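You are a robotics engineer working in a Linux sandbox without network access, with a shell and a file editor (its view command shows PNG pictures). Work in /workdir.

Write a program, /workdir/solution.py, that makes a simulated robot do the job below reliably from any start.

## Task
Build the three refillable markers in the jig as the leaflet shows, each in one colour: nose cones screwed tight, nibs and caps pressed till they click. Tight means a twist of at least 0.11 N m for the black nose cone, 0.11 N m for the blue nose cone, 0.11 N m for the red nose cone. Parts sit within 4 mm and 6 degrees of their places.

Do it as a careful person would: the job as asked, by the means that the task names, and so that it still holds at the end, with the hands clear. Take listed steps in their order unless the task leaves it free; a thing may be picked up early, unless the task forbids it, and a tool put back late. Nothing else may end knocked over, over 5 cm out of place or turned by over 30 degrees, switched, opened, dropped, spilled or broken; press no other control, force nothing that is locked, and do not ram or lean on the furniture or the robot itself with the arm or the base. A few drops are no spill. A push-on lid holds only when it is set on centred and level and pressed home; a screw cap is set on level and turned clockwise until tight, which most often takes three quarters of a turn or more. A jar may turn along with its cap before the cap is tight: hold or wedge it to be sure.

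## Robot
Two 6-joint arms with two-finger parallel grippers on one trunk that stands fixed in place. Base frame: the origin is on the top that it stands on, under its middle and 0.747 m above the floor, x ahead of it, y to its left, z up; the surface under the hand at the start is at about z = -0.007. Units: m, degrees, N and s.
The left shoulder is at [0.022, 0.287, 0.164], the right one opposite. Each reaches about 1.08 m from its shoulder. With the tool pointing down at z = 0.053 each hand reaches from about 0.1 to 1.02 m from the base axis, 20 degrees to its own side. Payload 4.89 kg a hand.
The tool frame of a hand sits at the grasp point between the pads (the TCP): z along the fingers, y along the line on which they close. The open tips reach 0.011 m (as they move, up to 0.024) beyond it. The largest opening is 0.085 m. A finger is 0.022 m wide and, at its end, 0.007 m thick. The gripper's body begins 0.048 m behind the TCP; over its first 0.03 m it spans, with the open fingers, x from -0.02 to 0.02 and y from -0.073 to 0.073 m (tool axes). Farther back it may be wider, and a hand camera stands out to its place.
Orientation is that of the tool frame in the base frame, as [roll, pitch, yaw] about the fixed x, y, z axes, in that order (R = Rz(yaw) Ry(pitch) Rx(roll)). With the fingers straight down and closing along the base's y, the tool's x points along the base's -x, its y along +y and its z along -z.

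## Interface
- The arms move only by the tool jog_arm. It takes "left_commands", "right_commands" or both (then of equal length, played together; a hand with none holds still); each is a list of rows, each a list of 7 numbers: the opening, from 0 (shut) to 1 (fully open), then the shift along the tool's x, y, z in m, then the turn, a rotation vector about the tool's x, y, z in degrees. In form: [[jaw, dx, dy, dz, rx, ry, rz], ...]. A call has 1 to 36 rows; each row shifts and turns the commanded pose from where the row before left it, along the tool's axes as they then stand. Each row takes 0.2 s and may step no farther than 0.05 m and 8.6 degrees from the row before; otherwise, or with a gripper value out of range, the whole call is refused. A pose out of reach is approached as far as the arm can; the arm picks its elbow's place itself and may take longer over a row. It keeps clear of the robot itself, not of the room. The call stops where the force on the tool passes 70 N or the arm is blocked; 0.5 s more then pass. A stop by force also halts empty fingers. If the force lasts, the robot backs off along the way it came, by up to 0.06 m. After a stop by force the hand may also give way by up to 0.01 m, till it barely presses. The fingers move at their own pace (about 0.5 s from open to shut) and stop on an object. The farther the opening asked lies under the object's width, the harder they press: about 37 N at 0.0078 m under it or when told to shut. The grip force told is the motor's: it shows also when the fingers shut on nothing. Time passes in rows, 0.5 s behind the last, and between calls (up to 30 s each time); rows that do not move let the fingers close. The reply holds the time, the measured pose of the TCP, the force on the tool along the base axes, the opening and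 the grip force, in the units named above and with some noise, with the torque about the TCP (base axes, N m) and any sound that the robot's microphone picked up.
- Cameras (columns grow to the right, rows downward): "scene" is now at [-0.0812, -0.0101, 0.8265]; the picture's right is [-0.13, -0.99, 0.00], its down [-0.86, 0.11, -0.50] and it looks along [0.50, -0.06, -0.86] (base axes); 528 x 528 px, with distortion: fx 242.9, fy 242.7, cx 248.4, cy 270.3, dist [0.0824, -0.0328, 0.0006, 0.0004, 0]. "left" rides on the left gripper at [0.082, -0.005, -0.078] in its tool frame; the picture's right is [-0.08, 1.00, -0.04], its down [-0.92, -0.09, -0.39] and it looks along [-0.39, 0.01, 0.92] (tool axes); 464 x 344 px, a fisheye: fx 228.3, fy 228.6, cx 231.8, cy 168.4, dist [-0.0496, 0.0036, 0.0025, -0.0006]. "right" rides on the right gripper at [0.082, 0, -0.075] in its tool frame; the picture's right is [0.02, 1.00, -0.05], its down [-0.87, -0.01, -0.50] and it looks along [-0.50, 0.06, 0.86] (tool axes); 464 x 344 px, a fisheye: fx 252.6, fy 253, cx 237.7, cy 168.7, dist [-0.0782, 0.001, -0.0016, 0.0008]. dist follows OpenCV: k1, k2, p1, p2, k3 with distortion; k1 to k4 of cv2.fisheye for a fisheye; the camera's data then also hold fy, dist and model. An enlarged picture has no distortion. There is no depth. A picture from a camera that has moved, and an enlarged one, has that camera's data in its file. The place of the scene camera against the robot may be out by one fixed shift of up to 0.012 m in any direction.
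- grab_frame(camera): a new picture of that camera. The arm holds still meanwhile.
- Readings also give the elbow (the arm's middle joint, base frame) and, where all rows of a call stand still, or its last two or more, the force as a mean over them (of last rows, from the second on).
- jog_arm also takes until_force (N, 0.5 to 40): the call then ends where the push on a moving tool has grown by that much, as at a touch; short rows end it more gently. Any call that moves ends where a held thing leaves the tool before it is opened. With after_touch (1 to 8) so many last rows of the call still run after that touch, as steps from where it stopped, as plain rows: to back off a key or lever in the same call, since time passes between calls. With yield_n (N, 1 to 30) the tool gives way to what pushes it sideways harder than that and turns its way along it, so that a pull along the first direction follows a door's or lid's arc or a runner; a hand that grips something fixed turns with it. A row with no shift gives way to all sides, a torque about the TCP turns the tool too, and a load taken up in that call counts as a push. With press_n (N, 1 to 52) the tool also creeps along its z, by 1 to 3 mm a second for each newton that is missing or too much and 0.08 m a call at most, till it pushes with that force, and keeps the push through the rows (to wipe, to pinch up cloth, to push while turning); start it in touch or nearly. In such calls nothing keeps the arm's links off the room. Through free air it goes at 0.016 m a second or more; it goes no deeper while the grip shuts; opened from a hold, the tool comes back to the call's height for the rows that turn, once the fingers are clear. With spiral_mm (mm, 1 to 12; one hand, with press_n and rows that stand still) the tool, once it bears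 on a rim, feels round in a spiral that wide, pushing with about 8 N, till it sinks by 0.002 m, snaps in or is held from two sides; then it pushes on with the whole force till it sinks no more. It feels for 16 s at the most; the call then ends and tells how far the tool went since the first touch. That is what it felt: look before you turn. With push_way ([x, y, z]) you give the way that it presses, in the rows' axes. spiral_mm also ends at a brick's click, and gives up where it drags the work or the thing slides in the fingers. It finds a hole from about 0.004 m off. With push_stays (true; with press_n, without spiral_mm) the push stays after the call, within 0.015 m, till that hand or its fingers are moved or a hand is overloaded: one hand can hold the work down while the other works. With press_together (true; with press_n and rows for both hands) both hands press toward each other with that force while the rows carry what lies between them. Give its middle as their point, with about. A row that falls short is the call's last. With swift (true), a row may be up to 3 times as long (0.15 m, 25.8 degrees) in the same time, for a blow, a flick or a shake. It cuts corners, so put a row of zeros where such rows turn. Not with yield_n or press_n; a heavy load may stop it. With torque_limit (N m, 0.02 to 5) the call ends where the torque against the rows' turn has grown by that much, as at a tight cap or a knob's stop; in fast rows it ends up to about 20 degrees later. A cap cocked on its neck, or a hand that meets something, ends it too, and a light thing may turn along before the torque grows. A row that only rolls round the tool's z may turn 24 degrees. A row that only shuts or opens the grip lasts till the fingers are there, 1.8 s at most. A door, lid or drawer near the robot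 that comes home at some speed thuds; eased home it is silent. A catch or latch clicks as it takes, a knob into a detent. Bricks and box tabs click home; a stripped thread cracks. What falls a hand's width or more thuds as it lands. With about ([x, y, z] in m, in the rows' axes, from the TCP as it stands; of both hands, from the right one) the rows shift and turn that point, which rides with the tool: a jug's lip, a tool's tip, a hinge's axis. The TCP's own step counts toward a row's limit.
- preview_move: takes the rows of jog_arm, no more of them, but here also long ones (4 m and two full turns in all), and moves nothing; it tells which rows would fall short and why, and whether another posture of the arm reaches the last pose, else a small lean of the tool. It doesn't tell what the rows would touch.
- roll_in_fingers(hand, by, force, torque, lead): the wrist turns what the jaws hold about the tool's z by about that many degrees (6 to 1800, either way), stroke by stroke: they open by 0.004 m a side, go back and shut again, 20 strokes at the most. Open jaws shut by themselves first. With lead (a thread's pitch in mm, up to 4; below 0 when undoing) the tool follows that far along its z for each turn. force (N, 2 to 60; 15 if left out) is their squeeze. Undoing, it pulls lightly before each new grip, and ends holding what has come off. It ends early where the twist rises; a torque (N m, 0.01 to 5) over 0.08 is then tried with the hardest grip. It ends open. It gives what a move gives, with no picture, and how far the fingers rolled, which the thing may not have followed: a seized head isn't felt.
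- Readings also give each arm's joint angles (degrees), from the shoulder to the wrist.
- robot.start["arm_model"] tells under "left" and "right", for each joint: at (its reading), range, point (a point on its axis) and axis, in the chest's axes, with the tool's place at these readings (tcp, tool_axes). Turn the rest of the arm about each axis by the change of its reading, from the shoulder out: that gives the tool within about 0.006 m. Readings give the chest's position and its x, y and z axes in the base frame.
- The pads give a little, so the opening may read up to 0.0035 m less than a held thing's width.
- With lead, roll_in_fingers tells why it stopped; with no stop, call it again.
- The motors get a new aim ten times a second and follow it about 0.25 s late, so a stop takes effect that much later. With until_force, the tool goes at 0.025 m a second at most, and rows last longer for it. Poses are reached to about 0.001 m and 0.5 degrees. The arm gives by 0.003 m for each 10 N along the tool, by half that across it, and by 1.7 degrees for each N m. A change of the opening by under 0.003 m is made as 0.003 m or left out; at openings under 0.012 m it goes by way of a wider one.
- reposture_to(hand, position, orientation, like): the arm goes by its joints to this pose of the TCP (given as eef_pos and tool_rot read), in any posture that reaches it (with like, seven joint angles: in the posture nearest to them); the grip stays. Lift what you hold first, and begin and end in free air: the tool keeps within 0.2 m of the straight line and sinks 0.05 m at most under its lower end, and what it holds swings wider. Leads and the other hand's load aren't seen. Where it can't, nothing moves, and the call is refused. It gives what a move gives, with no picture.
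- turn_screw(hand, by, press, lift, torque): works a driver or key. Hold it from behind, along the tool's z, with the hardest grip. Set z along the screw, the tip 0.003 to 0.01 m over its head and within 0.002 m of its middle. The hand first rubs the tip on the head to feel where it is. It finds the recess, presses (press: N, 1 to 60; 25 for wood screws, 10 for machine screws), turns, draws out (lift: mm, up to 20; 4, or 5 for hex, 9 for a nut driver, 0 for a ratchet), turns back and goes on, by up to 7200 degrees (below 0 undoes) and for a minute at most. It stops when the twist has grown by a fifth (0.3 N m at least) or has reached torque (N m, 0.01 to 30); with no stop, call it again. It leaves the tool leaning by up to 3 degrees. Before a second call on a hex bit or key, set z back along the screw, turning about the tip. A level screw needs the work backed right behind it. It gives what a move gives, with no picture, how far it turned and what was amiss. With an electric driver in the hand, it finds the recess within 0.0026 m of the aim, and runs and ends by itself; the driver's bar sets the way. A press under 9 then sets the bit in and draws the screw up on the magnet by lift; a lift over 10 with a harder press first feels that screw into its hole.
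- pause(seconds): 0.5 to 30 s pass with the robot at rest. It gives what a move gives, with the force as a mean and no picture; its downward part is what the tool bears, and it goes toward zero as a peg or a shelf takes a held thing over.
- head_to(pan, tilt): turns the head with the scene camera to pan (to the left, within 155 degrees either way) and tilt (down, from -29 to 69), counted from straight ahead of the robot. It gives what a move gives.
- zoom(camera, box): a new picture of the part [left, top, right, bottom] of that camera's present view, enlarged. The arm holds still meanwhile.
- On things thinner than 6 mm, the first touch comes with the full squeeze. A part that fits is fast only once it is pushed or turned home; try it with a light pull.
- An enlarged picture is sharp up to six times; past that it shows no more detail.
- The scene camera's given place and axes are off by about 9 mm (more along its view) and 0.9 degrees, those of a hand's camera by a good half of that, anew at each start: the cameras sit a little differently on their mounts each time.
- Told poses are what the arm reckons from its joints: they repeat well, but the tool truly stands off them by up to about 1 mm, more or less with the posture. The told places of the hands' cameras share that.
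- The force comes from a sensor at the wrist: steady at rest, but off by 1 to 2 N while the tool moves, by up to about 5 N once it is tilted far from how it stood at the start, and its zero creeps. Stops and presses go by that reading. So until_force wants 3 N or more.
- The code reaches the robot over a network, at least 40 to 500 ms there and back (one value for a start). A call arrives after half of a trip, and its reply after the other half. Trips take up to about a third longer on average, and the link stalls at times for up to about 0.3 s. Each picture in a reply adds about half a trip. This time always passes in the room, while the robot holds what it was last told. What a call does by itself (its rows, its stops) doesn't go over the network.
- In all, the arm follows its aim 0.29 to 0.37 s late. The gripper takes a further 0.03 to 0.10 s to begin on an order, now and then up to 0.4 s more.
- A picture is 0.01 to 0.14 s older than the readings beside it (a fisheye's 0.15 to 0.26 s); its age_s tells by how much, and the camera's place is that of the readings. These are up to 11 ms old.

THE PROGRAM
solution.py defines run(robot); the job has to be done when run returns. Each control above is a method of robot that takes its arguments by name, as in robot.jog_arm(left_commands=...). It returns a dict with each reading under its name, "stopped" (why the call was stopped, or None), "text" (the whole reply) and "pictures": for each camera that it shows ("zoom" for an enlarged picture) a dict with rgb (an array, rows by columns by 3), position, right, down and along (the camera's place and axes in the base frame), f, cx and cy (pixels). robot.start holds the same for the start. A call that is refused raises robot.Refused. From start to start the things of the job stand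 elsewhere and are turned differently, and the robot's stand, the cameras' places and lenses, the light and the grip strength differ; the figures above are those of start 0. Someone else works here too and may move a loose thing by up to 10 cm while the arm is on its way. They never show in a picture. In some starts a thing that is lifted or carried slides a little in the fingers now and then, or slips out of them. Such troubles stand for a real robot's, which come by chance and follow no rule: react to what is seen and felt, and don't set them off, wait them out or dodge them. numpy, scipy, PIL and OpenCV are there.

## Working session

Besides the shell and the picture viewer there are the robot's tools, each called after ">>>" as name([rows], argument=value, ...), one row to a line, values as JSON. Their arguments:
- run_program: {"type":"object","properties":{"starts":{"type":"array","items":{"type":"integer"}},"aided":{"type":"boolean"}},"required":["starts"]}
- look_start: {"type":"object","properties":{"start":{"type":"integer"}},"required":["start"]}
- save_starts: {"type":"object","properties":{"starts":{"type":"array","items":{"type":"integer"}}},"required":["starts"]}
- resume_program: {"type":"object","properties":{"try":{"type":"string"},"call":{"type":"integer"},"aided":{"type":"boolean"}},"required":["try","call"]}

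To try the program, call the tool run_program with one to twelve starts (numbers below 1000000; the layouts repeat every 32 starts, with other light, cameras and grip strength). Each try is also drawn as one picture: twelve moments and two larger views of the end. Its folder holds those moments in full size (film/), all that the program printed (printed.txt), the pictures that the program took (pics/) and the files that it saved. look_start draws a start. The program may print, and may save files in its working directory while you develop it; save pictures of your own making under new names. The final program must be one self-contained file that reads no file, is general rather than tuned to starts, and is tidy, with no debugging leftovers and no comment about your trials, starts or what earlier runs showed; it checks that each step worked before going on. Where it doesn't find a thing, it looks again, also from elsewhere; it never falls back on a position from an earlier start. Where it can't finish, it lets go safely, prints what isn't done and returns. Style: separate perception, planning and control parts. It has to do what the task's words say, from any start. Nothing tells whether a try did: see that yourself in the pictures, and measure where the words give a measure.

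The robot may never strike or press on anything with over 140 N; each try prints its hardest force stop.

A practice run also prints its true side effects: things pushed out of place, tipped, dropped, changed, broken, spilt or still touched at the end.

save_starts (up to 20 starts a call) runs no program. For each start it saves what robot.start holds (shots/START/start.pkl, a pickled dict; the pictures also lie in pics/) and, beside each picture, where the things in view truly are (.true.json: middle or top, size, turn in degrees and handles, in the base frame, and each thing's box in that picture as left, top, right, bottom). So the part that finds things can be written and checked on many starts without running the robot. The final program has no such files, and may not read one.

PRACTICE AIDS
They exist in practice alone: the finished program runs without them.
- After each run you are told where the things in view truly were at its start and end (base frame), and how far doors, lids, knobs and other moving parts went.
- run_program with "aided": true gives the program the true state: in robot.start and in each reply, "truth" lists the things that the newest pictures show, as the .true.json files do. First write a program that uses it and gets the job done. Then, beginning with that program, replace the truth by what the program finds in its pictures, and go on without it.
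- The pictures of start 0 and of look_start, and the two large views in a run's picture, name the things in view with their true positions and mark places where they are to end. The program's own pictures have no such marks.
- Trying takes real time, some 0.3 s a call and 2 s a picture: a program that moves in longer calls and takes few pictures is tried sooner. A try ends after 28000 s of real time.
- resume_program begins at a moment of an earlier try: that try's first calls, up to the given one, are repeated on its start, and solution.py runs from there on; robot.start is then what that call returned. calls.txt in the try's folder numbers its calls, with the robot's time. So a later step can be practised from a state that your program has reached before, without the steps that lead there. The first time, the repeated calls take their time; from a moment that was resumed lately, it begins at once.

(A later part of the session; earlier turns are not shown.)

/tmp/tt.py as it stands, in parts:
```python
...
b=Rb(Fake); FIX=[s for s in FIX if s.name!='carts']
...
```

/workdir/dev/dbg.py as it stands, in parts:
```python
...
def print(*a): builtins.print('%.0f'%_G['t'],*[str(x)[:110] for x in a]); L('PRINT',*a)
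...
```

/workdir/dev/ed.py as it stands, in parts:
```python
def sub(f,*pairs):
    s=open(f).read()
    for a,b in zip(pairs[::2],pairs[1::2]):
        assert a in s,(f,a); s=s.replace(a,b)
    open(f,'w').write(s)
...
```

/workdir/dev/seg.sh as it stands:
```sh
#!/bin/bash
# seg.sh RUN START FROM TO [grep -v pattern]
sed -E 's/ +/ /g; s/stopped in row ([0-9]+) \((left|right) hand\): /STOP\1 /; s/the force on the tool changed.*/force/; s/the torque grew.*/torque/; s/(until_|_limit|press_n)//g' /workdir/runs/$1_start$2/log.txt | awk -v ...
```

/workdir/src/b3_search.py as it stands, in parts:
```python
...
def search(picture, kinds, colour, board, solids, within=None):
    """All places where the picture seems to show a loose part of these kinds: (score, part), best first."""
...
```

```bash
cd /workdir && cat src/e2_builder.py
```

```text
TOUCH = 4  # newtons that tell a touch
TIGHT = 0.16  # newton metres to which a nose cone is turned: what is asked, with room for the sensor's error
TRIES = 7  # for each part
PECKS = [0 * X, *(0.0012 * direction(heading) for heading in (0, 120, 240, 60, 180, 300))]  # round a hole's middle


class Builder:
    """Builds the markers step by step, and checks each part before it goes on."""

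    def __init__(self, robot):
        self.cell = Cell(robot)
        self.bench, self.scout = self.cell.bench, Scout(self.cell)
        self.troubles = (Trouble, robot.Refused)
        self.done = set()  # the names of the parts that are home and checked

    def build(self):
        self.scout.survey()
        colours = list(self.bench.jig.colours)
        for kind in STEPS:
            for attempt in range(TRIES):
                self.cell.whim = min(attempt, 3)
                missing = [colour for colour in colours if f"{colour} {kind}" not in self.done]
                if missing and attempt in (2, 5):
                    self.attempt("a new look round", self.scout.survey)
                for colour in missing:
                    self.attempt(f"{colour} {kind}", self.add, kind, colour)
            colours = [colour for colour in colours if f"{colour} {kind}" in self.done]

    def attempt(self, what, action, *arguments):
        try:
            action(*arguments)
        except self.troubles as trouble:
            print(f"{what}: {trouble}")
        self.bench.cloth_give = 0.0

    def finish(self):
        """Takes the hands clear of the work, and tells what is left to do."""
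        for arm in sorted(self.cell.arms.values(), key=self.cell.parked):
            try:
                self.cell.park(arm)
            except self.troubles:
                arm.rise(0.1)
        missing = [f"{colour} {kind}" for kind in STEPS for colour in COLOURS if f"{colour} {kind}" not in self.done]
        print("Not done: " + ", ".join(missing) if missing else "All three markers are built.")

    def add(self, kind, colour):
        """Brings a part to its marker unless it is there already, drives it home, and checks it."""
        heights, clicked = self.bench.heights[colour], False
        if not (kind in heights and self.is_on(kind, colour)):
            clicked = self.bring(kind, colour)
        part = self.bench.marker(colour)[-1]
        if kind == "cone":
            self.screw(part)
        elif heights[kind] > 2.5 and not clicked:
            self.press(part)
        heights[kind] = STEPS[kind].seat
        if not self.is_on(kind, colour):
            raise Trouble("it is not on its marker")
        self.done.add(part.name)

    def is_on(self, kind, colour):
        """Whether the last part of a marker is really there; if not, it counts as lost."""
        if self.scout.see_marker(colour):
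            return True
        self.scout.lose(f"{colour} {kind}", self.bench.jig.floor(colour))
        del self.bench.heights[colour][kind]
        return False

    def best_plan(self, part, planner, *more):
        """The better of both arms' plans for a part: (cost, arm, grasp)."""
        best = (np.inf, None, None)
        for arm in self.cell.arms.values():
            parked = self.cell.parked(arm)
            start = arm.model.posture(pose(part.centre + UP * 0.1, tool_axes(0)))[0] if parked else arm.posture
            grasp = planner(self.cell.space(arm, [part.name]), self.bench, part, start, *more)
            if grasp and grasp.cost + 0.7 * parked < best[0]:
                best = (grasp.cost + 0.7 * parked, arm, grasp)
        return best

    def choose(self, part, bearable):
        """An arm and a grasp to build a part in or, where that costs more than is bearable, to move it first."""
        for give in (0, 0.008, 0.016, 0.06):
            self.bench.cloth_give = give
            best = self.best_plan(part, plan_building)
            if best[0] > bearable:
                moving = self.best_plan(part, plan_moving, lambda laid: self.best_plan(laid, plan_building)[0])
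                best = min(best, moving, key=lambda plan: plan[0])
            if best[0] < np.inf or gap_to(self.bench.cloths, part.surface()) >= 0.05:
                break
        return best[1:]

    def bring(self, kind, colour):
        """Puts a loose part on its marker; tells whether it has clicked home already."""
        for moves in range(3):
            part, pictures = self.scout.find(kind, colour)
            arm, grasp = self.choose(part, 3.5 + 2 * moves)
            if grasp is None:
                self.make_room(part)
                continue
            clicked = self.carry(arm, grasp, part, pictures)
            if grasp.lay_at is None:
                return clicked
        raise Trouble("the fingers cannot get at it")

    def make_room(self, part):
        """Moves the nearest other part away from one that the fingers cannot get at."""
        gap = lambda other: gap_to(other.solids(), part.surface())
        others = [other for other in self.bench.loose.values() if other.name != part.name and gap(other) < 0.03]
        for other in sorted(others, key=gap):
            other, pictures = self.scout.find(other.kind, other.colour)
            _, arm, grasp = self.best_plan(other, plan_moving, lambda laid: 0)
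            if grasp is not None:
                return self.carry(arm, grasp, other, pictures)
        raise Trouble("the fingers cannot get at it")

    def carry(self, arm, grasp, part, pictures):
        """Takes a part to where the grasp is meant for. If that fails, it goes back to where it was."""
        grasp = self.reach(arm, grasp, part, pictures)
        try:
            self.lift(arm, grasp, self.bench.loose[part.name])
            if grasp.lay_at is None:
                return self.insert(arm)
            return self.lay_down(arm, grasp.lay_at, grasp.opening)
        finally:
            if arm.held is not None:
                self.take_back(arm, grasp)

    def reach(self, arm, grasp, part, pictures):
        """Sets the open fingers round a part; returns the grasp as the last look has corrected it."""
        self.cell.go(arm, shifted(grasp.tool, UP * HOVER), grasp.opening)
        motion = self.scout.confirm(arm, part, pictures)
        self.bench.loose[part.name], tool = part.moved(motion), motion @ grasp.tool
        arm.settle(shifted(tool, UP * (HOVER - 0.005)))
        arm.lower(HOVER - 0.005, TOUCH, 0.0025)
        if arm.tool[2, 3] > tool[2, 3] + 0.002:
            arm.rise(HOVER)
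            raise Trouble("the fingers met something on their way down")
        arm.settle(shifted(tool, UP * max(arm.tool[2, 3] - tool[2, 3] - 0.0007, 0)))
        return replace(grasp, tool=tool)

    def lift(self, arm, grasp, part):
        """Grips a part, gently if it is a thin cap, and lifts it clear."""
        arm.set_fingers(grasp.width - (0.005 if part.kind == "cap" else 0.012))
        if not arm.squeezes or not -0.005 < arm.width - grasp.width < 0.002:
            arm.set_fingers(grasp.opening)
            arm.rise(HOVER)
            raise Trouble("the fingers did not get it")
        held = part.moved(np.linalg.inv(arm.tool))
        by_ends = abs(held.axis[1]) > 0.7
        arm.held = held.placed(held.centre * [1, 0, 1], held.axis if by_ends else unit(held.axis * [1, 0, 1]))
        del self.bench.loose[part.name]
        arm.rise(HOVER + 0.01 * (part.kind == "cartridge"))

    def let_go(self, arm, opening):
        """Opens the fingers and takes them up past the part; returns the part as it was left."""
        part, arm.held = arm.held.moved(arm.tool), None
        arm.set_fingers(opening)
        lowest = apply(arm.tool, hand_balls(round(opening * 1000))[0][:, :3])[:, 2].min()
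        arm.rise(part.surface()[:, 2].max() + 0.012 - lowest)
        return part

    def lay_down(self, arm, tool, opening):
        rise = HOVER + 0.01 * (arm.held.kind == "cartridge")
        self.cell.go(arm, shifted(tool, UP * rise))
        for aside in PECKS:
            arm.settle(shifted(tool, UP * rise + aside))
            arm.lower(rise + 0.001, TOUCH)
            if arm.tool[2, 3] < tool[2, 3] + 0.008:
                break
        part = self.let_go(arm, opening)
        self.bench.loose[part.name] = part

    def take_back(self, arm, grasp):
        """Lays the held part down where it came from, or failing that right below; notes it as lost if it fell."""
        try:
            if arm.squeezes:
                self.lay_down(arm, grasp.tool, grasp.opening)
        finally:
            if arm.held is not None and arm.squeezes:
                while arm.tool[2, 3] > self.bench.board.table and not arm.lower(0.07, TOUCH):
                    continue
                part = self.let_go(arm, grasp.opening)
                self.bench.loose[part.name] = part
            elif arm.held is not None:
                part, arm.held = arm.held.moved(arm.tool), None
                self.scout.lose(part.name, part.centre)
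                heights = self.bench.heights[part.colour]
                is_next = part.kind == list(STEPS)[len(heights)]
                if is_next and norm((part.foot - self.bench.jig.floor(part.colour))[:2]) < 0.015:
                    heights[part.kind] = STEPS[part.kind].rest  # it may have fallen into its place

    def line_up(self, arm):
        """Takes the held part to just above its marker, after a look at both; returns the tool's pose at the entry."""
        cell, bench, held = self.cell, self.bench, arm.held
        cost, entry = plan_setting(cell.space(arm), bench, held, arm.posture)
        _, points, hiders = self.scout.landmarks(held.colour)
        tools, costs = waiting_poses(entry)
        start = arm.model.posture(entry)
        _, tool = plan_view(cell.space(arm), arm.camera.mount, start, tools, costs, points, hiders, 0.004)
        if cost == np.inf or tool is None:
            raise Trouble("there is no room at the marker")
        cell.go(arm, tool)
        aside = self.scout.see_target(arm, held.colour)
        self.scout.see_held(arm)
        target = bench.in_marker(held.kind, held.colour, STEPS[held.kind].entry)
        entry = shifted(brought_to(entry, arm.held, target), aside)
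        cell.go(arm, shifted(entry, UP * 0.012))
        return entry

    def insert(self, arm):
        """Puts the held part in or on its marker, as far as it goes in the fingers; tells whether it clicked home."""
        kind, colour, step = arm.held.kind, arm.held.colour, STEPS[arm.held.kind]
        opening, clicks = 2 * arm.held.radius + 0.01, arm.clicks

        def above(height):
            return arm.held.moved(arm.tool).foot[2] - self.bench.in_marker(kind, colour, height).foot[2]

        for aside in PECKS[:4]:
            entry = shifted(self.line_up(arm), aside)
            arm.settle(shifted(entry, UP * 0.005))
            lowest = entry[2, 3] - free_depth(replace(self.cell.space(arm), opening=opening), entry, above(step.seat))
            for force, pace in ((TOUCH, 0.0015), (2 * TOUCH, 0.001)):
                if above(step.caught) > 0:
                    arm.lower(min(above(step.caught) + 0.004, arm.tool[2, 3] - lowest), force, pace)
            if above(step.caught) > 0:
                arm.bear_down(10, 5, spiral_mm=4)
            if above(step.caught) <= 0:
                break
            arm.rise(0.015 - above(step.entry))
        else:
            raise Trouble("it did not go in")
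        arm.lower(arm.tool[2, 3] - lowest, 16 if kind in ("cartridge", "nib") else TOUCH, 0.001)
        clicked = arm.clicks > clicks and above(step.seat) < 0.002
        self.bench.heights[colour][kind] = self.bench.height_of(arm.held.moved(arm.tool))
        self.let_go(arm, opening)
        return clicked

    def press(self, part):
        """Presses a part home with the shut finger tips, no harder than it takes."""
        arm, tool = self.plan_over(part, part.top[2] + tip_reach(0), np.arange(-150, 151, 15), False)
        tool = shifted(tool, tool[:3, 1] * 0.0035 * (part.kind == "nib"))
        self.cell.go(arm, shifted(tool, UP * 0.015), 0.0)
        arm.settle(shifted(tool, UP * 0.008))
        home = self.bench.in_marker(part.kind, part.colour, STEPS[part.kind].seat).top[2] + tip_reach(0)
        free_force, clicks = arm.force, arm.clicks
        for force in (22, 38, 52):
            if force <= 40:
                arm.lower(arm.tool[2, 3] - home + force * GIVE + 0.003, force, 0.001)
            else:
                arm.bear_down(force, 10)
            arm.unload(free_force)
            seated = abs(arm.tool[2, 3] - home) < 0.002
            if arm.clicks > clicks or seated and force > {"barrel": 0, "cartridge": 30}.get(part.kind, np.inf):
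                break
        self.bench.heights[part.colour][part.kind] += (arm.tool[2, 3] - tool[2, 3]) * 1000 / part.scale
        arm.rise(0.02)
        if arm.clicks == clicks and not seated:
            raise Trouble("it did not go home")

    def plan_over(self, part, height, rolls, all_rolls):
        """The arm and the pose with which the fingers point down at a part in the jig, with one of the wrist's rolls."""
        for arm in self.scout.arms_for(part.top):
            tools = arm.model.solve([(*part.top[:2], height, 0, 0, roll) for roll in rolls])[0]
            costs = ease(replace(self.cell.space(arm, [part.name]), opening=0.03), tools, arm.posture, 0.03, 0.003)
            if (costs.max() if all_rolls else costs.min()) < np.inf:
                return arm, tools[0 if all_rolls else costs.argmin()]
        raise Trouble("there is no room over the marker")

    def screw(self, cone):
        """Turns a nose cone by its neck till it is tight. Pressing down wedges the barrel against the jig's floor."""
        shoulder, neck = cone.profile[5]
        grip_height = lambda part: part.at(shoulder)[2] + tip_reach(2 * neck) + 0.001
        home = grip_height(self.bench.in_marker("cone", cone.colour, STEPS["cone"].seat))
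        arm, tool = self.plan_over(cone, grip_height(cone), np.arange(160, -161, -20), True)
        opening, snug, tight = 2 * neck + 0.012, False, False
        self.cell.go(arm, shifted(tool, UP * 0.025), opening)
        arm.settle(shifted(tool, UP * 0.02))
        free_force = arm.force
        arm.lower(0.02, TOUCH)
        try:
            for stroke in range(12):
                arm.settle(tool)
                arm.set_fingers(0)
                if not abs(arm.width - 2 * neck) < 0.004:
                    raise Trouble("the fingers did not get its neck")
                slowly = snug or stroke >= 5
                force, degrees, limit = (35 if stroke < 7 else 50, 4, TIGHT) if slowly else (15, 20, 0.06)
                arm.bear_down(force, 5)
                rows = [(0, 0, 0, 0, 0, degrees)] * min(320 // degrees, ROWS_PER_CALL)
                stopped = "torque" in arm.jog(rows, press_n=force, torque_limit=limit)
                snug, tight = snug or stopped, slowly and stopped
                arm.unload(free_force)
                tool[2, 3] = arm.tool[2, 3]
                if tight:
                    break
                arm.set_fingers(opening)
                back = arm.posture[5] - 160
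                count = int(abs(back) / 20) + 1
                arm.jog([(0, 0, -0.002, 0, 0, 0)] + [(0, 0, 0, 0, 0, back / count)] * count + [STILL] * 2)
        finally:
            self.bench.heights[cone.colour]["cone"] += (tool[2, 3] - grip_height(cone)) * 1000 / cone.scale
            arm.unload(free_force)
            arm.set_fingers(opening)
            arm.rise(0.03)
        if not tight or tool[2, 3] > home + 0.003:
            raise Trouble("it did not screw down tight")


def run(robot):
    builder = Builder(robot)
    try:
        builder.build()
    except builder.troubles as trouble:
        print(f"Giving up: {trouble}")
    builder.finish()
```

```bash
cd /workdir && cat src/c2_plans.py; grep -n "def tip_reach" -B1 -A45 src/a_geometry.py
```

```text
def ease(space, tools, start, rise, gap):
    """The cost of each pose for the arm and the hand's body: little room, a joint near its limit, a long way."""
    postures = space.arm.posture(tools)
    gaps, slack = space.body_gap(postures), space.arm.solve(postures)[2]
    gaps[slack < 1.5 - 0.5 * space.whim] = -1
    fine = gaps > gap
    if rise and fine.any():
        gaps[fine] = np.minimum(gaps[fine], space.gap(postures[fine] + np.r_[UP * rise, 0, 0, 0]) + gap)
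    costs = np.clip(1 - gaps / 0.015, 0, 1) + np.clip(1 - slack / 15, 0, 1) + 0.6 * posture_distance(postures, start)
    return np.where(gaps > gap, costs + space.whim * RANDOM.random(len(costs)), np.inf)


def view_pose(mount, point, heading, tilt, distance, off=25):
    """The tool pose from which the hand's camera sees a point, `off` degrees from the fingers' way toward them."""
    axes = tool_axes(heading, tilt)
    return pose(point - axes @ (mount[:3, 3] + turn(Y, -off) @ UP * distance), axes)


def apart(ways, taken):
    """The cost of looking from directions that are close to one already taken."""
    return np.clip(50 - angle_between(ways, taken), 0, None) / 15


def plan_view(space, mount, start, tools, costs, points, hiders, gap=0.012):
    """Of the given tool poses, the best one to see the points from: (cost, tool)."""
    cameras = tools @ mount
    off_view = angle_between(cameras[:, :3, 2], points.mean(0) - cameras[:, :3, 3]) > 30
    costs = costs + 8 * off_view + posture_distance(space.arm.posture(tools), start) + space.whim * RANDOM.random(len(tools))
    costs[space.gap_at(tools) < gap] = np.inf
    best = (np.inf, None)
    for i in np.argsort(costs):
        if costs[i] >= best[0]:
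            break
        eye = cameras[i, :3, 3]
        own = space.arm.link_solids(tools[i]) + [s for s in hand_solids(tools[i], space.opening) if s.name != "camera"]
        own += [] if space.held is None else space.held.moved(tools[i]).solids()
        hidden = np.any([solid.blocks(eye, points) for solid in hiders + own], 0).mean()
        best = min(best, (costs[i] + 8 * hidden, tools[i]), key=lambda view: view[0])
    return best


HOVER = 0.035
GRIP_DEPTH = 0.006  # how far the finger tips go past the point on the axis at which a part is held


@dataclass(frozen=True, eq=False)
class Grasp:
    tool: np.ndarray
    width: float  # of the part between the pads
    opening: float
    cost: float
    lay_at: np.ndarray = None  # where the tool lays the part down, if it is only to be moved


def grasps_at(part, point, along, across, width, cost, aside=0.0):
    """Grasps, wide and narrow, with the finger tips just clear of what the part rests on.

    The point comes to lie between the pads, `aside` from their middle line.
    """
    axes = np.column_stack([np.cross(across, along), across, along])
    for margin in (0.006, 0.0035, 0.002):
        corner = PAD_HALF_WIDTH * abs(axes[2, 0]) + aside * axes[2, 0] + (width / 2 + margin + 0.0075) * abs(across[2])
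        depth = min(GRIP_DEPTH, (point[2] - part.lowest - 0.0008 - corner) / max(-along[2], 0.1))
        if depth > 0.0005:
            place = point + axes @ [-aside, 0, depth - tip_reach(width)]
            yield Grasp(pose(place, axes), width, width + 2 * margin, cost + (aside / 0.0075) ** 4)


def side_grasps(part, holds, slants, asides=(0,)):
    """Grasps across a part. With a small slant the hand comes from its top end."""
    if abs(part.axis[2]) > 0.8:
        sides = [(0, side) for side in turn(part.axis, np.arange(0, 360, 20)) @ axes_about(part.axis)[:, 0]]
        slants = (0, 25) if part.axis[2] > 0 else (130, 120)
    else:
        sides = [(abs(lean) / 8, turn(part.axis, lean) @ axes_about(part.axis)[:, 1]) for lean in (0, 12, -12)]
    for (i, hold), (j, slant), (cost, side) in itertools.product(enumerate(holds), enumerate(slants), sides):
        point, across = part.at(hold * part.scale / 1000), np.cross(part.axis, side)
        along = -turn(across, slant) @ part.axis
        for way, aside in itertools.product((1, -1), asides):
            camera_below = way < 0 < slant
            yield from grasps_at(part, point, along, way * across, 2 * part.radius,
                                 cost + 2 * i / len(holds) + 0.3 * j + 0.6 * camera_below, aside)


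def end_grasps(part):
    """Grasps of a short, lying part by its ends; a slim one may also lie askew between the pads."""
    beside, above, _ = axes_about(part.axis).T
    section = np.vstack([part.at(part.profile[:, 0]) + way * part.profile[:, 1:] * beside for way in (1, -1)])
    for skew in (0, 12, -12, 24, -24, 36, -36) if part.kind == "nib" else (0,):
        across = turn(above, skew) @ part.axis
        ends = section[np.argsort(section @ across)[[0, -1]]] if skew else np.array([part.foot, part.top])
        width, spread = np.ptp(ends @ across), np.ptp(ends @ np.cross(above, across))
        asides = {way * max(0, aside - spread / 2) for aside in (0, 0.004, 0.0075, 0.009) for way in (1, -1)}
        for lean, aside, way in itertools.product((0, 6, -6, 14, -14, 25, -25, 40, -40), asides, (1, -1)):
            if spread * abs(np.sin(np.radians(lean))) < 0.004:
                yield from grasps_at(part, ends.mean(0), -turn(across, lean) @ above, way * across, width,
                                     1 + abs(lean) / 30 + (skew / 24) ** 2, aside)


def any_grasps(part):
    """Grasps that will do to move a part elsewhere: anywhere across it, or by its ends."""
    length = PROFILES[part.kind][-1][0]
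    holds = sorted(np.linspace(-1, {"cone": 27, "nib": 29, "barrel": 89}.get(part.kind, length), 8),
                   key=lambda hold: abs(hold - 0.45 * length))
    grasps = [*side_grasps(part, holds, (90, 78, 102, 65, 115))]
    if abs(part.axis[2]) < 0.35:
        steep = side_grasps(part, holds[:5], (65, 115, 55, 125, 45, 135), (0.0075, -0.0075))
        grasps += [*steep, *(end_grasps(part) if length < 50 else ())]
    return grasps


def ranked(space, part, grasps, start):
    """The grasps that there is room for, best first."""
    ground = [s for s in space.solids if s.name in ("table", "board") and s.centre[2] + s.half[2] < part.lowest + 0.003]
    things = [replace(s, skin=s.skin + np.clip(gap_to([s], part.surface()), -0.002, 0))  # nothing reaches into the part
              for s in space.solids if s not in ground]
    found, sizes = [], lambda grasp: (round(grasp.opening, 3), round(grasp.width, 3))
    for (opening, width), some in itertools.groupby(sorted(grasps, key=sizes), sizes):
        some, room = list(some), replace(space, opening=opening)
        tools = np.array([grasp.tool for grasp in some])
        gaps = np.min([replace(room, solids=things, opening=fingers).finger_gap([shifted(tool, UP * rise) for tool in tools])
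                       for fingers, rise in ((opening, HOVER / 2), (opening, 0), (width, 0))], 0)
        above_ground = replace(room, solids=ground).finger_gap(tools) > -0.0005
        fine = np.flatnonzero(above_ground & (gaps > 0.0007 - 0.0008 * space.whim))
        for i, cost in zip(fine, ease(room, tools[fine], start, HOVER, 0.001) if len(fine) else ()):
            play = min(gaps[i], (some[i].opening - some[i].width) / 2, 0.005)
            found += [replace(some[i], cost=some[i].cost + cost + 4 * (1 - play / 0.005) ** 2)] * bool(cost < np.inf)
    return sorted(found, key=lambda grasp: grasp.cost)


def setting_poses(held, target):
    """The tool poses that bring a held part to the target, one for each turn about its axis."""
    turns = turn(target.axis, np.arange(0, 360, 10)) @ turn_onto(held.axis, target.axis)
    return np.array([pose(target.foot - axes @ held.foot, axes) for axes in turns])


def plan_setting(space, bench, held, start):
    """How to hold a part as it goes into its marker: (cost, the tool pose with the part at the entry)."""
    step = STEPS[held.kind]
    entry, caught, seat = (setting_poses(held, bench.in_marker(held.kind, held.colour, height))
                           for height in (step.entry, step.caught - 2, step.seat))
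    space = replace(space, opening=2 * held.radius + 0.01, held=None)
    costs = np.where(space.finger_gap(caught) > 0.001, 0, np.inf)
    deepest = caught if held.kind == "cartridge" else seat
    costs += ease(space, deepest, start, entry[0, 2, 3] - deepest[0, 2, 3] + 0.025, 0.003)
    return costs.min(), entry[costs.argmin()]


def plan_building(space, bench, part, start):
    """The best grasp with which the arm can put a loose part into its marker, or None."""
    step, best, tried = STEPS[part.kind], None, set()
    for grasp in ranked(space, part, list(side_grasps(part, step.holds, step.slants)), start):
        held = part.moved(np.linalg.inv(grasp.tool))
        manner = tuple(np.rint(np.r_[held.foot / 0.002, held.axis / 0.05]))
        if best is not None and grasp.cost > best.cost or held.axis[2] > 0.1 or manner in tried:
            continue
        tried.add(manner)
        cost = grasp.cost + plan_setting(space, bench, held, space.arm.posture(grasp.tool))[0]
        if cost < (np.inf if best is None else best.cost):
            best = replace(grasp, cost=cost)
    return best


def laying_pose(held, target):
    """The tool pose that lays a held part down as the target lies, with the hand above it."""
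    def axes(axis, above):
        across = unit(np.cross(axis, above))
        return np.column_stack([axis, across, np.cross(axis, across)])

    turned = axes(target.axis, UP) @ axes(held.axis, -UP).T
    return pose(target.foot - turned @ held.foot, turned)


def free_places(bench, part):
    """Places to lay a part down, best first: empty cradles, then open ground. Each comes as the ways to lie there."""
    others = solids_of(other for other in bench.loose.values() if other.name != part.name)
    if part.kind == "barrel":
        yield [way for way in racked(part.kind, part.colour, bench.board) if gap_to(others, way.surface()) > 0.01]
    spots = np.array([bench.board.point(x, y, 0) for x in range(-140, 101, 20) for y in range(-340, 341, 20)])
    room = gap_to(bench.hiders([part]) + bench.cloths, spots[:, None] + UP * 0.01, part.length / 2, 0.04)
    costs = norm(spots - part.centre) + 0.5 * norm(spots - bench.jig.frame[:3, 3]) - 15 * room
    costs[room < 0.012] = np.inf
    for _ in range(6):
        if costs.min() < np.inf:
            spot = spots[costs.argmin()]
            costs[norm(spots - spot) < 0.07] = np.inf
            yield [part.placed(spot + UP * part.radius, direction(heading)) for heading in range(0, 360, 30)]


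def plan_moving(space, bench, part, start, judge):
    """The best way to lay a part down in a better place, or None. `judge` gives the cost of going on from there."""
    grasps, best = ranked(space, part, any_grasps(part), start), None
    for grasp in grasps[::max(1, len(grasps) // 4)]:
        held, room = part.moved(np.linalg.inv(grasp.tool)), replace(space, opening=grasp.opening)
        for targets in filter(None, free_places(bench, part)):
            tools = np.array([laying_pose(held, target) for target in targets])
            costs = grasp.cost + ease(room, tools, space.arm.posture(grasp.tool), HOVER, 0.004)
            costs[room.finger_gap(tools) < -0.0005] = np.inf
            for i in np.argsort(costs):
                least = np.inf if best is None else best.cost
                cost = costs[i] + judge(targets[i]) if costs[i] < least else np.inf
                if cost < least:
                    best = replace(grasp, cost=cost, lay_at=tools[i])
            if best is not None and best.cost < grasp.cost + 3.5:
                break
        if best is not None:
            break
    return best


def brought_to(tool, held, target):
    """The pose nearest to `tool` with which the held part is where the target is."""
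    axes = turn_onto(held.moved(tool).axis, target.axis) @ tool[:3, :3]
    return pose(target.foot - axes @ held.foot, axes)


def waiting_poses(entry):
    """Poses beside and above a marker's entry from which the camera may see past the held part, with their costs."""
    side = unit(entry[:3, 1] * [1, 1, 0])
    shifts = np.array([np.cross(UP, side) * ahead + side * aside + UP * up for ahead in (0, 0.035, -0.035, 0.065, -0.065)
                       for aside in (0, 0.04, -0.04) for up in (0.015, 0.035)])
    return np.array([shifted(entry, shift) for shift in shifts]), 8 * norm(shifts)


def free_depth(space, tool, most):
    """How far the fingers can go straight down from a pose without touching anything."""
    depths = np.arange(0, most, 0.001)
    touching = space.finger_gap([shifted(tool, -UP * depth) for depth in depths]) < 0.0005
    return depths[max(touching.argmax() - 1, 0)] if touching.any() else most
361-
362:def tip_reach(opening):
363-    """How far the finger tips stand beyond the TCP; the fingers swing on parallel links."""
364-    return np.sqrt(0.0575 ** 2 - (opening / 2 - 0.0055) ** 2) - 0.0332
365-
366-
367-def between(a, b, step):
368-    a, b = np.asarray(a, float), np.asarray(b, float)
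369-    return np.linspace(a, b, int(np.ceil(norm((b - a)[:3]) / step)) + 1)
370-
371-
372-def finger_joints(opening):
373-    """(y, z) of a finger's inner knuckle, outer knuckle and outer elbow in the tool frame."""
374-    h, tip = opening / 2, tip_reach(opening)
375-    return (h + 0.0075, tip - 0.046), (h + 0.026, tip - 0.053), (0.059 + 0.24 * h, -0.068 - 0.6 * h)
376-
377-
378-@lru_cache(maxsize=None)
379-def hand_balls(opening_mm):
380-    """The fingers, and the rest of the hand, as balls (x, y, z, radius) in the tool frame."""
381-    opening = opening_mm / 1000
382-    h, tip, w = opening / 2, tip_reach(opening), PAD_HALF_WIDTH
383-    inner, outer, elbow = finger_joints(opening)
384-    finger = [between((0, y, tip, 0), (w, y, tip, 0), 0.004) for y in (h, h + 0.0075)]
385-    finger += [between((w, y, tip - 0.004, 0), (w, y, tip - PAD_LENGTH, 0), 0.005) for y in (h, h + 0.0075)]
386-    finger += [between((x * 0.008, h + 0.0135, tip - 0.006, 0), (x * 0.0135, h + 0.031, tip - 0.049, 0), 0.006)
387-               for x in (0, 1)]
388-    finger += [between((0.005, *joint, 0.0068), (x, *joint, 0.0068), 0.009)
389-               for joint, x in ((inner, 0.0135), (outer, 0.009))]
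390-    links = [between((0.007, *outer, 0.009), (0.007, *elbow, 0.009), 0.01)[1:],
391-             between((0.012, *inner, 0.009), (0.012, 0.013, -0.08, 0.009), 0.012)[1:]]
392-    body = [(0, 0.012, -0.07, 0.023), (0, -0.012, -0.07, 0.023), (0, 0.023, -0.09, 0.024), (0, -0.023, -0.09, 0.024),
393-            (0, 0, -0.125, 0.043), (0, 0, -0.15, 0.042), (0, 0, -0.18, 0.042),
394-            (-0.04, 0, -0.1, 0.024), (-0.04, 0, -0.118, 0.024), (0.055, 0, -0.122, 0.014), (0.085, 0, -0.104, 0.03)]
395-    mirrors = [np.array([sx, sy, 1, 1]) for sx in (1, -1) for sy in (1, -1)]
396-    finger, links = (np.unique(np.vstack([np.vstack(p) * m for m in mirrors]) + 0.0, axis=0) for p in (finger, links))
397-    return finger, np.vstack([links, body])
398-
399-
400-def hand_solids(tool, opening):
401-    """The hand as boxes and cylinders: what it hides from a camera, and what the other arm avoids."""
402-    h, tip, w = opening / 2, tip_reach(opening), PAD_HALF_WIDTH
403-    inner, outer, elbow = finger_joints(opening)
404-    solids = [box("hand", tool, (-0.02, -0.03, -0.105), (0.02, 0.03, -0.05)),
405-              box("hand", tool, (-0.02, -0.044, -0.105), (0.02, 0.044, -0.07)),
406-              box("hand", tool, (-0.054, -0.018, -0.13), (0, 0.018, -0.086)),
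407-              cylinder("hand", *apply(tool, [(0, 0, -0.102), (0, 0, -0.2)]), 0.039),
```

```bash
cd /workdir && W=200 dev/seg.sh 035 30 466 484; for r in 031 032 035; do grep -c "> lift .* nib" runs/${r}_start*/log.txt | awk -F: '{s+=$2} END {print s}'; grep -h "PRINT" runs/${r}_start*/log.txt | sed -E 's/.*PRINT +//; s/^(black|blue|red) //' | sort | uniq -c; done
```

```text
 #466 pic 90 confirm right d0.15 el71
 #466 fit_outlines .98 n150 [-.1 -.1 -. ] <red nib [ .3228 -.3459 .0123] ax[ .16 -.99 . ] err[-.2 1.1 .3] tilt90>
 #466 fit_outlines .99 n38 [-. . .] <red nib [ .3228 -.3459 .0123] ax[ .16 -.99 . ] err[-.2 1.1 .3] tilt90>
 #466 < confirm [-.0002 -.0003 -.0012]
 #467 jog r 2 [.3334 -.3464 .0632] -7.8 F [-.7 .6 -.4] M -.02 w .0451 .0
 #468 jog r 2 [.3324 -.3452 .0629] -7.6 F [-.5 .3 -.7] M -.01 w .0451 .1
 #469 jog r 2 [.3321 -.3462 .0643] -7.5 F [-.4 .3 -.3] M -.02 w .0451 .1
 #470 jog r 12 {force: 4} [.3331 -.3463 .0342] -7.5 F [-.6 .8 -.3] M .01 w .0451 .0
 #471 jog r 2 [.3323 -.346 .0338] -7.5 F [-.4 .6 -.6] M -.01 w .0451 .0
 #471 < reach <G c3.0 m6.0 w33 MOVE>
 #471 > lift right <G c3.0 m6.0 w33 MOVE> <red nib [ .3228 -.3459 .0123] ax[ .16 -.99 . ] err[-.2 1.1 .3] tilt90>
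 #472 jog r 2 [.3333 -.3454 .0366] -7.3 F [.6 3.5 7.8] M -.02 w .0275 21.6
 #473 jog r 2 [.3335 -.3455 .0385] -7.3 F [-.5 .9 -.8] M .0 w .0461 .1
 #474 jog r 4 [.3322 -.3462 .0686] -7.5 F [-.2 .2 -1.0] M -.04 w .0461 .0
 #474 ! lift Trouble(the fingers did not get it)
 #474 ! add Trouble(the fingers did not get it)
 #474 PRINT red nib: the fingers did not get it
 #474 > add nib blue
 #474 > inspect <blue nib [ .1334 -.2132 .0039] ax[ .06 1. -. ] err[-4.6 1.8 -8.1] tilt90>
 #475 jog r 15 [.1612 -.2124 .0866] 20.4 F [-.1 .8 -.4] M .0 w .0848 .0
 #476 pic 91 inspect right d0.17 el80
 #476 locate [.9291 <blue nib [ .1376 -.2143 .0127] ax[.06 1. . ] err[-.4 .7 .7] tilt90>]
 #477 jog r 20 [.1506 -.1951 .0956] 162.7 F [-.6 -.5 -.9] M -.02 w .0848 .0
 #478 pic 92 inspect right d0.17 el45
 #478 locate [.8903 <blue nib [ .1374 -.2143 .0128] ax[.06 1. . ] err[-.6 .7 .8] tilt90>]
 #478 < inspect [<blue nib [ .1374 -.2143 .0128] ax[.06 1. . ] err[-.6 .7 .8] tilt90> [pic91 pic92]]
 #478 > reach right <G c1.1 m6.0 w10 > <blue nib [ .1374 -.2143 .0128] ax[.06 1. . ] err[-.6 .7 .8] tilt90> [pic91 pic92]
 #479 jog r 7 [.138 -.2003 .0697] 137.3 F [-.6 .0 -.4] M .01 w .0221 .0
 #479 > confirm right <blue nib [ .1374 -.2143 .0128] ax[.06 1. . ] err[-.6 .7 .8] tilt90> [pic91 pic92]
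 #480 pic 93 confirm right d0.15 el47
 #480 fit_outlines .86 n168 [.2 .1 .1] <blue nib [ .1375 -.2142 .0129] ax[ .06 1. -. ] err[-.5 .8 .9] tilt90>
 #480 fit_outlines .81 n56 [ . . -.] <blue nib [ .1375 -.2142 .0129] ax[ .06 1. -. ] err[-.5 .8 .9] tilt90>
 #480 < confirm [ .0001 -. -.0001]
 #481 jog r 2 [.1383 -.2 .0646] 137.3 F [-.6 -.2 -.8] M .01 w .0221 .1
 #482 jog r 12 {force: 4} [.1382 -.2001 .0346] 137.3 F [-.5 -.4 -.7] M .0 w .0221 .0
 #482 < reach <G c1.1 m6.0 w10 >
 #482 > lift right <G c1.1 m6.0 w10 > <blue nib [ .1375 -.2142 .0129] ax[ .06 1. -. ] err[-.5 .8 .9] tilt90>
 #483 jog r 2 [.1381 -.2001 .0346] 137.6 F [-.8 -.7 -.9] M .01 w .0088 38.1
 #484 jog r 4 [.1378 -.2003 .0693] 137.5 F [-.7 .0 -.7] M .0 w .0088 37.9
 #484 > insert right
47
      9 All three markers are built.
      3 Not done: black nib, black cap
      1 cap: it did not go in
      1 cap: stopped in row 15 (right hand): the held thing left the tool; the commanded pose is now the measured one
      1 cap: stopped in row 4 (right hand): the held thing left the tool; the commanded pose is now the measured one
      1 cap: the black cap does not sit well in the fingers
      2 cartridge: it did not go in
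      1 cone: the red cone is no longer where it was
      1 nib: it did not go in
      1 nib: stopped in row 21 (right hand): the held thing left the tool; the commanded pose is now the measured one
      1 nib: the black nib does not sit well in the fingers
     20 nib: the fingers cannot get at it
      2 nib: the red nib is no longer where it was
48
     11 All three markers are built.
      1 Not done: black nib, black cap
      1 barrel: no free way for the right arm
      2 barrel: the fingers did not get it
      1 barrel: the fingers met something on their way down
      1 cap: the red cap is no longer where it was
      1 cone: the blue cone is no longer where it was
      2 cone: the red cone is no longer where it was
      1 nib: stopped in row 12 (left hand): the held thing left the tool; the commanded pose is now the measured one
      1 nib: stopped in row 27 (right hand): the arm was blocked; the commanded pose is now the measured one
      1 nib: the black nib is no longer where it was
      1 nib: the blue nib is no longer where it was
      3 nib: the fingers cannot get at it
      4 nib: the fingers met something on their way down
      1 nib: the right hand did not get to its place
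54
     12 All three markers are built.
      1 cap: it did not go in
      1 cap: it is the wrong way round in the fingers
      1 cap: stopped in row 14 (right hand): the held thing left the tool; the commanded pose is now the measured one
      1 cap: stopped in row 4 (right hand): the held thing left the tool; the commanded pose is now the measured one
      2 nib: the black nib is no longer where it was
      1 nib: the fingers cannot get at it
      3 nib: the fingers did not get it
      1 nib: the red nib is no longer where it was
```

```bash
cd /workdir && grep -n "STEPS = " -B12 -A10 src/a_geometry.py; grep -n "PROFILES = " -A10 src/a_geometry.py; cat > /tmp/t41.py <<'EOF'
import re,glob
R=[]
num=lambda s:[float(x) for x in re.findall(r'-?\d*\.\d*|-?\d+',s) if x not in('.','-.')]
for f in sorted(glob.glob('/workdir/runs/03[125]_start*/log.txt')):
    L=open(f).read().split('\n')
    for i,l in enumerate(L):
        if '> lift' in l and ' nib' in l and 'MOVE' not in l:
            m=re.search(r'nib \[(.*?)\] ax\[(.*?)\] err\[(.*?)\]',l); p=num(m[1]); e=num(m[3])
            j=i-1
            while ' jog ' not in L[j]: j-=1
            a=re.search(r'\[(.*?)\].*F \[(.*?)\].* w +(\S+)',L[j]); b=re.search(r'\[(.*?)\].*F \[(.*?)\].* w +(\S+)',L[i+1])
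            z0,z1=num(a[1])[2],num(b[1])[2]
            R.append((round((z0-p[2])*1000+e[2],1),round((z1-z0)*1000,1),round(num(b[2])[2]-num(a[2])[2],1),b[3],round(p[2],4),e[2],f.split('/')[-2],l.split()[1]))
for r in sorted(R): print(*r)
EOF
python3 /tmp/t41.py | awk '{print $1,$2,$3,$4,$6}' | pr -4 -t -w 140
```

```text
254-
255-@dataclass(frozen=True)
256-class Step:
257-    """How one kind of part goes in. Sizes are in millimetres at scale 1; heights count from the barrel's foot."""
258-    entry: float  # the top of what is there before it
259-    caught: float  # with its foot below this, the part is in and may be let go
260-    rest: float  # where its foot comes to rest by its own weight
261-    seat: float  # the height of its foot when it is home
262-    holds: tuple  # how far above its foot it may be held, best first
263-    slants: tuple  # angles between the fingers and its axis, best first
264-
265-
266:STEPS = {  # in the order of the leaflet
267-    "barrel": Step(34, 14, 0, 0, (57, 52, 62, 68), (55, 62, 48, 70, 80)),
268-    "cartridge": Step(100.8, 96.5, 93, 5.2, (88, 70, 55), (55, 65, 45, 80)),
269-    "cone": Step(113.3, 99.5, 97, 90.2, (17, 12, 23, 6), (62, 70, 54, 80, 88)),
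270-    "nib": Step(130.2, 125, 118, 116.4, (27.5, 24, 19), (80, 75, 85, 90)),
271-    "cap": Step(150.6, 125, 119.5, 117.4, (23, 18, 30, 36), (62, 70, 54, 80, 88)),
272-}
273-
274-
275-@dataclass(frozen=True, eq=False)
276-class Jig:
174:PROFILES = {
175-    "barrel": [(0, 12.1), (0.7, 12.7), (44, 12.7), (44.1, 13.1), (89, 13.1), (90, 11.3), (100, 11.3)],
176-    "cartridge": [(0, 7.4), (0.7, 8), (107.3, 8), (108, 7.4)],
177-    "cone": [(0, 14.1), (0.9, 14.9), (23, 14.9), (23.8, 14.4), (26.9, 14.3), (27, 10.4), (39.6, 10.4), (40, 10)],
178-    "nib": [(0, 4.1), (1, 5), (25.5, 5), (28.5, 4.6), (31.5, 3.6), (34, 1.3)],
179-    "cap": [(0, 13.7), (0.4, 14), (39.6, 14), (41, 12.6)],
180-    "dot": [(0, 6.7), (0.01, 6.7)],  # the colour dot in front of each hole of the jig
181-    "mouth": [(0, 8.5), (0.01, 8.5)],  # the dark opening of an empty barrel
182-}
183-MOUTH_HEIGHT = 99.3
184-CONVEX_PIECES = {"barrel": (slice(0, 3), slice(3, 5), slice(5, 7)), "cone": (slice(0, 5), slice(5, 8))}
19.5 0.0 0.4 0.0084 -0.5	   21.4 0.3 2.1 0.0088 0.2	      21.9 0.0 0.3 0.0084 -0.4		 22.3 0.1 0.0 0.0088 -0.2
19.5 0.1 0.7 0.0083 0.1		   21.5 -0.1 -0.2 0.0089 -0.1	      22.0 -0.5 0.2 0.0087 0.4		 22.3 3.5 8.5 0.0 0.0
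20.3 0.4 0.9 0.009 -0.8		   21.5 -0.1 -0.1 0.0088 -0.2	      22.0 -0.1 0.6 0.0083 -0.2		 22.4 -0.1 0.1 0.0088 0.7
20.5 0.1 0.3 0.0088 -0.2	   21.5 -0.1 0.1 0.0088 -0.3	      22.0 0.0 -0.1 0.0084 0.2		 22.4 0.2 0.1 0.0085 0.9
20.6 -0.1 0.0 0.0084 -0.0	   21.5 0.0 -0.6 0.0088 0.0	      22.0 0.0 -0.1 0.0087 0.1		 22.4 0.4 0.1 0.0084 0.1
20.7 0.0 -0.2 0.0087 -0.6	   21.5 0.0 -0.1 0.0093 0.1	      22.0 0.0 -0.1 0.0088 -0.1		 22.5 -0.1 -0.1 0.0088 0.5
21.0 -0.1 0.0 0.0088 -0.1	   21.5 0.3 0.1 0.0083 -0.2	      22.0 0.0 -0.1 0.009 -0.3		 22.5 -0.1 -0.1 0.009 0.1
21.0 0.0 -0.4 0.0083 -1.0	   21.6 -0.1 -0.7 0.0085 -0.3	      22.0 0.0 0.0 0.0085 0.7		 22.5 0.0 0.0 0.0084 0.6
21.0 0.0 -0.3 0.0087 0.1	   21.6 0.0 0.3 0.0088 0.5	      22.0 0.0 0.0 0.0088 0.1		 22.5 0.1 0.7 0.0084 0.6
21.0 0.0 0.0 0.0088 0.4		   21.7 -0.1 -0.2 0.009 -0.3	      22.0 0.0 0.1 0.0087 0.2		 22.6 0.0 -0.2 0.0088 0.9
21.0 0.4 1.0 0.0087 -0.2	   21.7 0.0 0.1 0.0088 -0.2	      22.0 0.0 0.1 0.0089 0.3		 22.6 0.0 0.0 0.0088 0.5
21.1 -0.2 0.0 0.0084 -0.6	   21.7 0.0 0.2 0.0087 0.5	      22.0 0.0 0.2 0.0087 -0.0		 22.6 0.1 0.7 0.0084 -0.3
21.1 -0.1 0.2 0.009 -0.3	   21.8 -0.2 0.3 0.0093 -0.4	      22.1 -0.1 -0.4 0.0087 -0.0	 22.6 0.2 0.7 0.0084 0.6
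21.1 0.1 0.5 0.0089 -0.3	   21.8 -0.1 0.0 0.009 -0.4	      22.1 -0.1 0.0 0.0084 -0.0		 22.6 3.6 7.8 0.0 0.3
21.2 -0.1 -0.3 0.0084 -0.1	   21.8 -0.1 0.1 0.0085 0.0	      22.1 0.0 0.1 0.0089 0.5		 22.7 -0.2 -0.1 0.0086 0.3
21.2 -0.1 0.3 0.0088 -0.1	   21.8 0.0 -0.2 0.0084 0.1	      22.1 0.0 0.8 0.0086 0.6		 22.7 -0.1 0.1 0.0087 0.5
21.2 0.0 -0.3 0.0084 -0.5	   21.8 0.0 0.2 0.0085 0.3	      22.2 0.0 -0.2 0.0084 0.5		 22.7 0.0 0.3 0.0084 0.7
21.2 0.0 0.0 0.009 -0.5		   21.8 0.0 0.4 0.0084 0.1	      22.2 0.0 0.1 0.0083 0.3		 22.7 0.1 -0.2 0.0084 0.2
21.3 -0.1 -0.2 0.0094 -0.3	   21.8 0.0 0.5 0.0083 0.4	      22.2 0.0 0.1 0.0087 0.3		 22.7 0.1 0.4 0.0081 -0.4
21.3 -0.1 0.0 0.0087 -0.3	   21.8 0.1 -0.4 0.0084 -0.3	      22.2 0.0 0.2 0.008 -0.6		 22.7 0.2 0.4 0.0076 -0.1
21.3 0.0 0.1 0.0084 -0.0	   21.8 0.1 -0.3 0.0087 0.2	      22.2 0.0 0.2 0.0088 0.2		 22.7 0.3 1.4 0.0081 0.0
21.3 0.0 0.1 0.009 -0.2		   21.8 0.1 0.2 0.0087 0.5	      22.2 0.0 0.2 0.0088 0.5		 22.8 -0.2 -0.2 0.0088 0.9
21.3 0.0 0.2 0.009 -0.2		   21.8 0.1 0.6 0.0088 0.1	      22.2 0.1 0.5 0.0081 -0.5		 22.9 0.0 0.0 0.0084 -0.1
21.4 -0.1 0.4 0.0087 -0.0	   21.8 0.2 0.0 0.0085 0.3	      22.3 -0.1 -0.3 0.008 -0.4		 23.0 -0.2 2.4 0.0084 0.6
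21.4 0.0 -0.4 0.009 -0.1	   21.9 -0.1 -0.2 0.009 -0.0	      22.3 -0.1 0.1 0.0088 0.1		 23.3 0.0 -0.6 0.0084 0.5
21.4 0.0 -0.3 0.0084 0.1	   21.9 -0.1 0.0 0.009 0.1	      22.3 0.0 0.1 0.0089 0.1		 23.4 0.0 -0.2 0.0084 1.1
21.4 0.0 -0.1 0.0089 0.1	   21.9 -0.1 0.2 0.0084 -0.2	      22.3 0.0 0.3 0.0084 0.3		 23.8 -0.1 -0.2 0.0084 1.3
21.4 0.0 0.1 0.009 -0.2		   21.9 0.0 -0.5 0.0084 -0.1
```

```bash
cd /workdir && python3 - <<'EOF'
exec(open('dev/ed.py').read())
sub('src/c2_plans.py',"part.lowest - 0.0008 - corner","part.lowest - 0.0003 - corner")
EOF
cat src/*.py dev/dbg.py > solution.py && python3 -c "import solution" && rm -rf /tmp/src_036 && cp -r src /tmp/src_036
```

```text
(no output)
```

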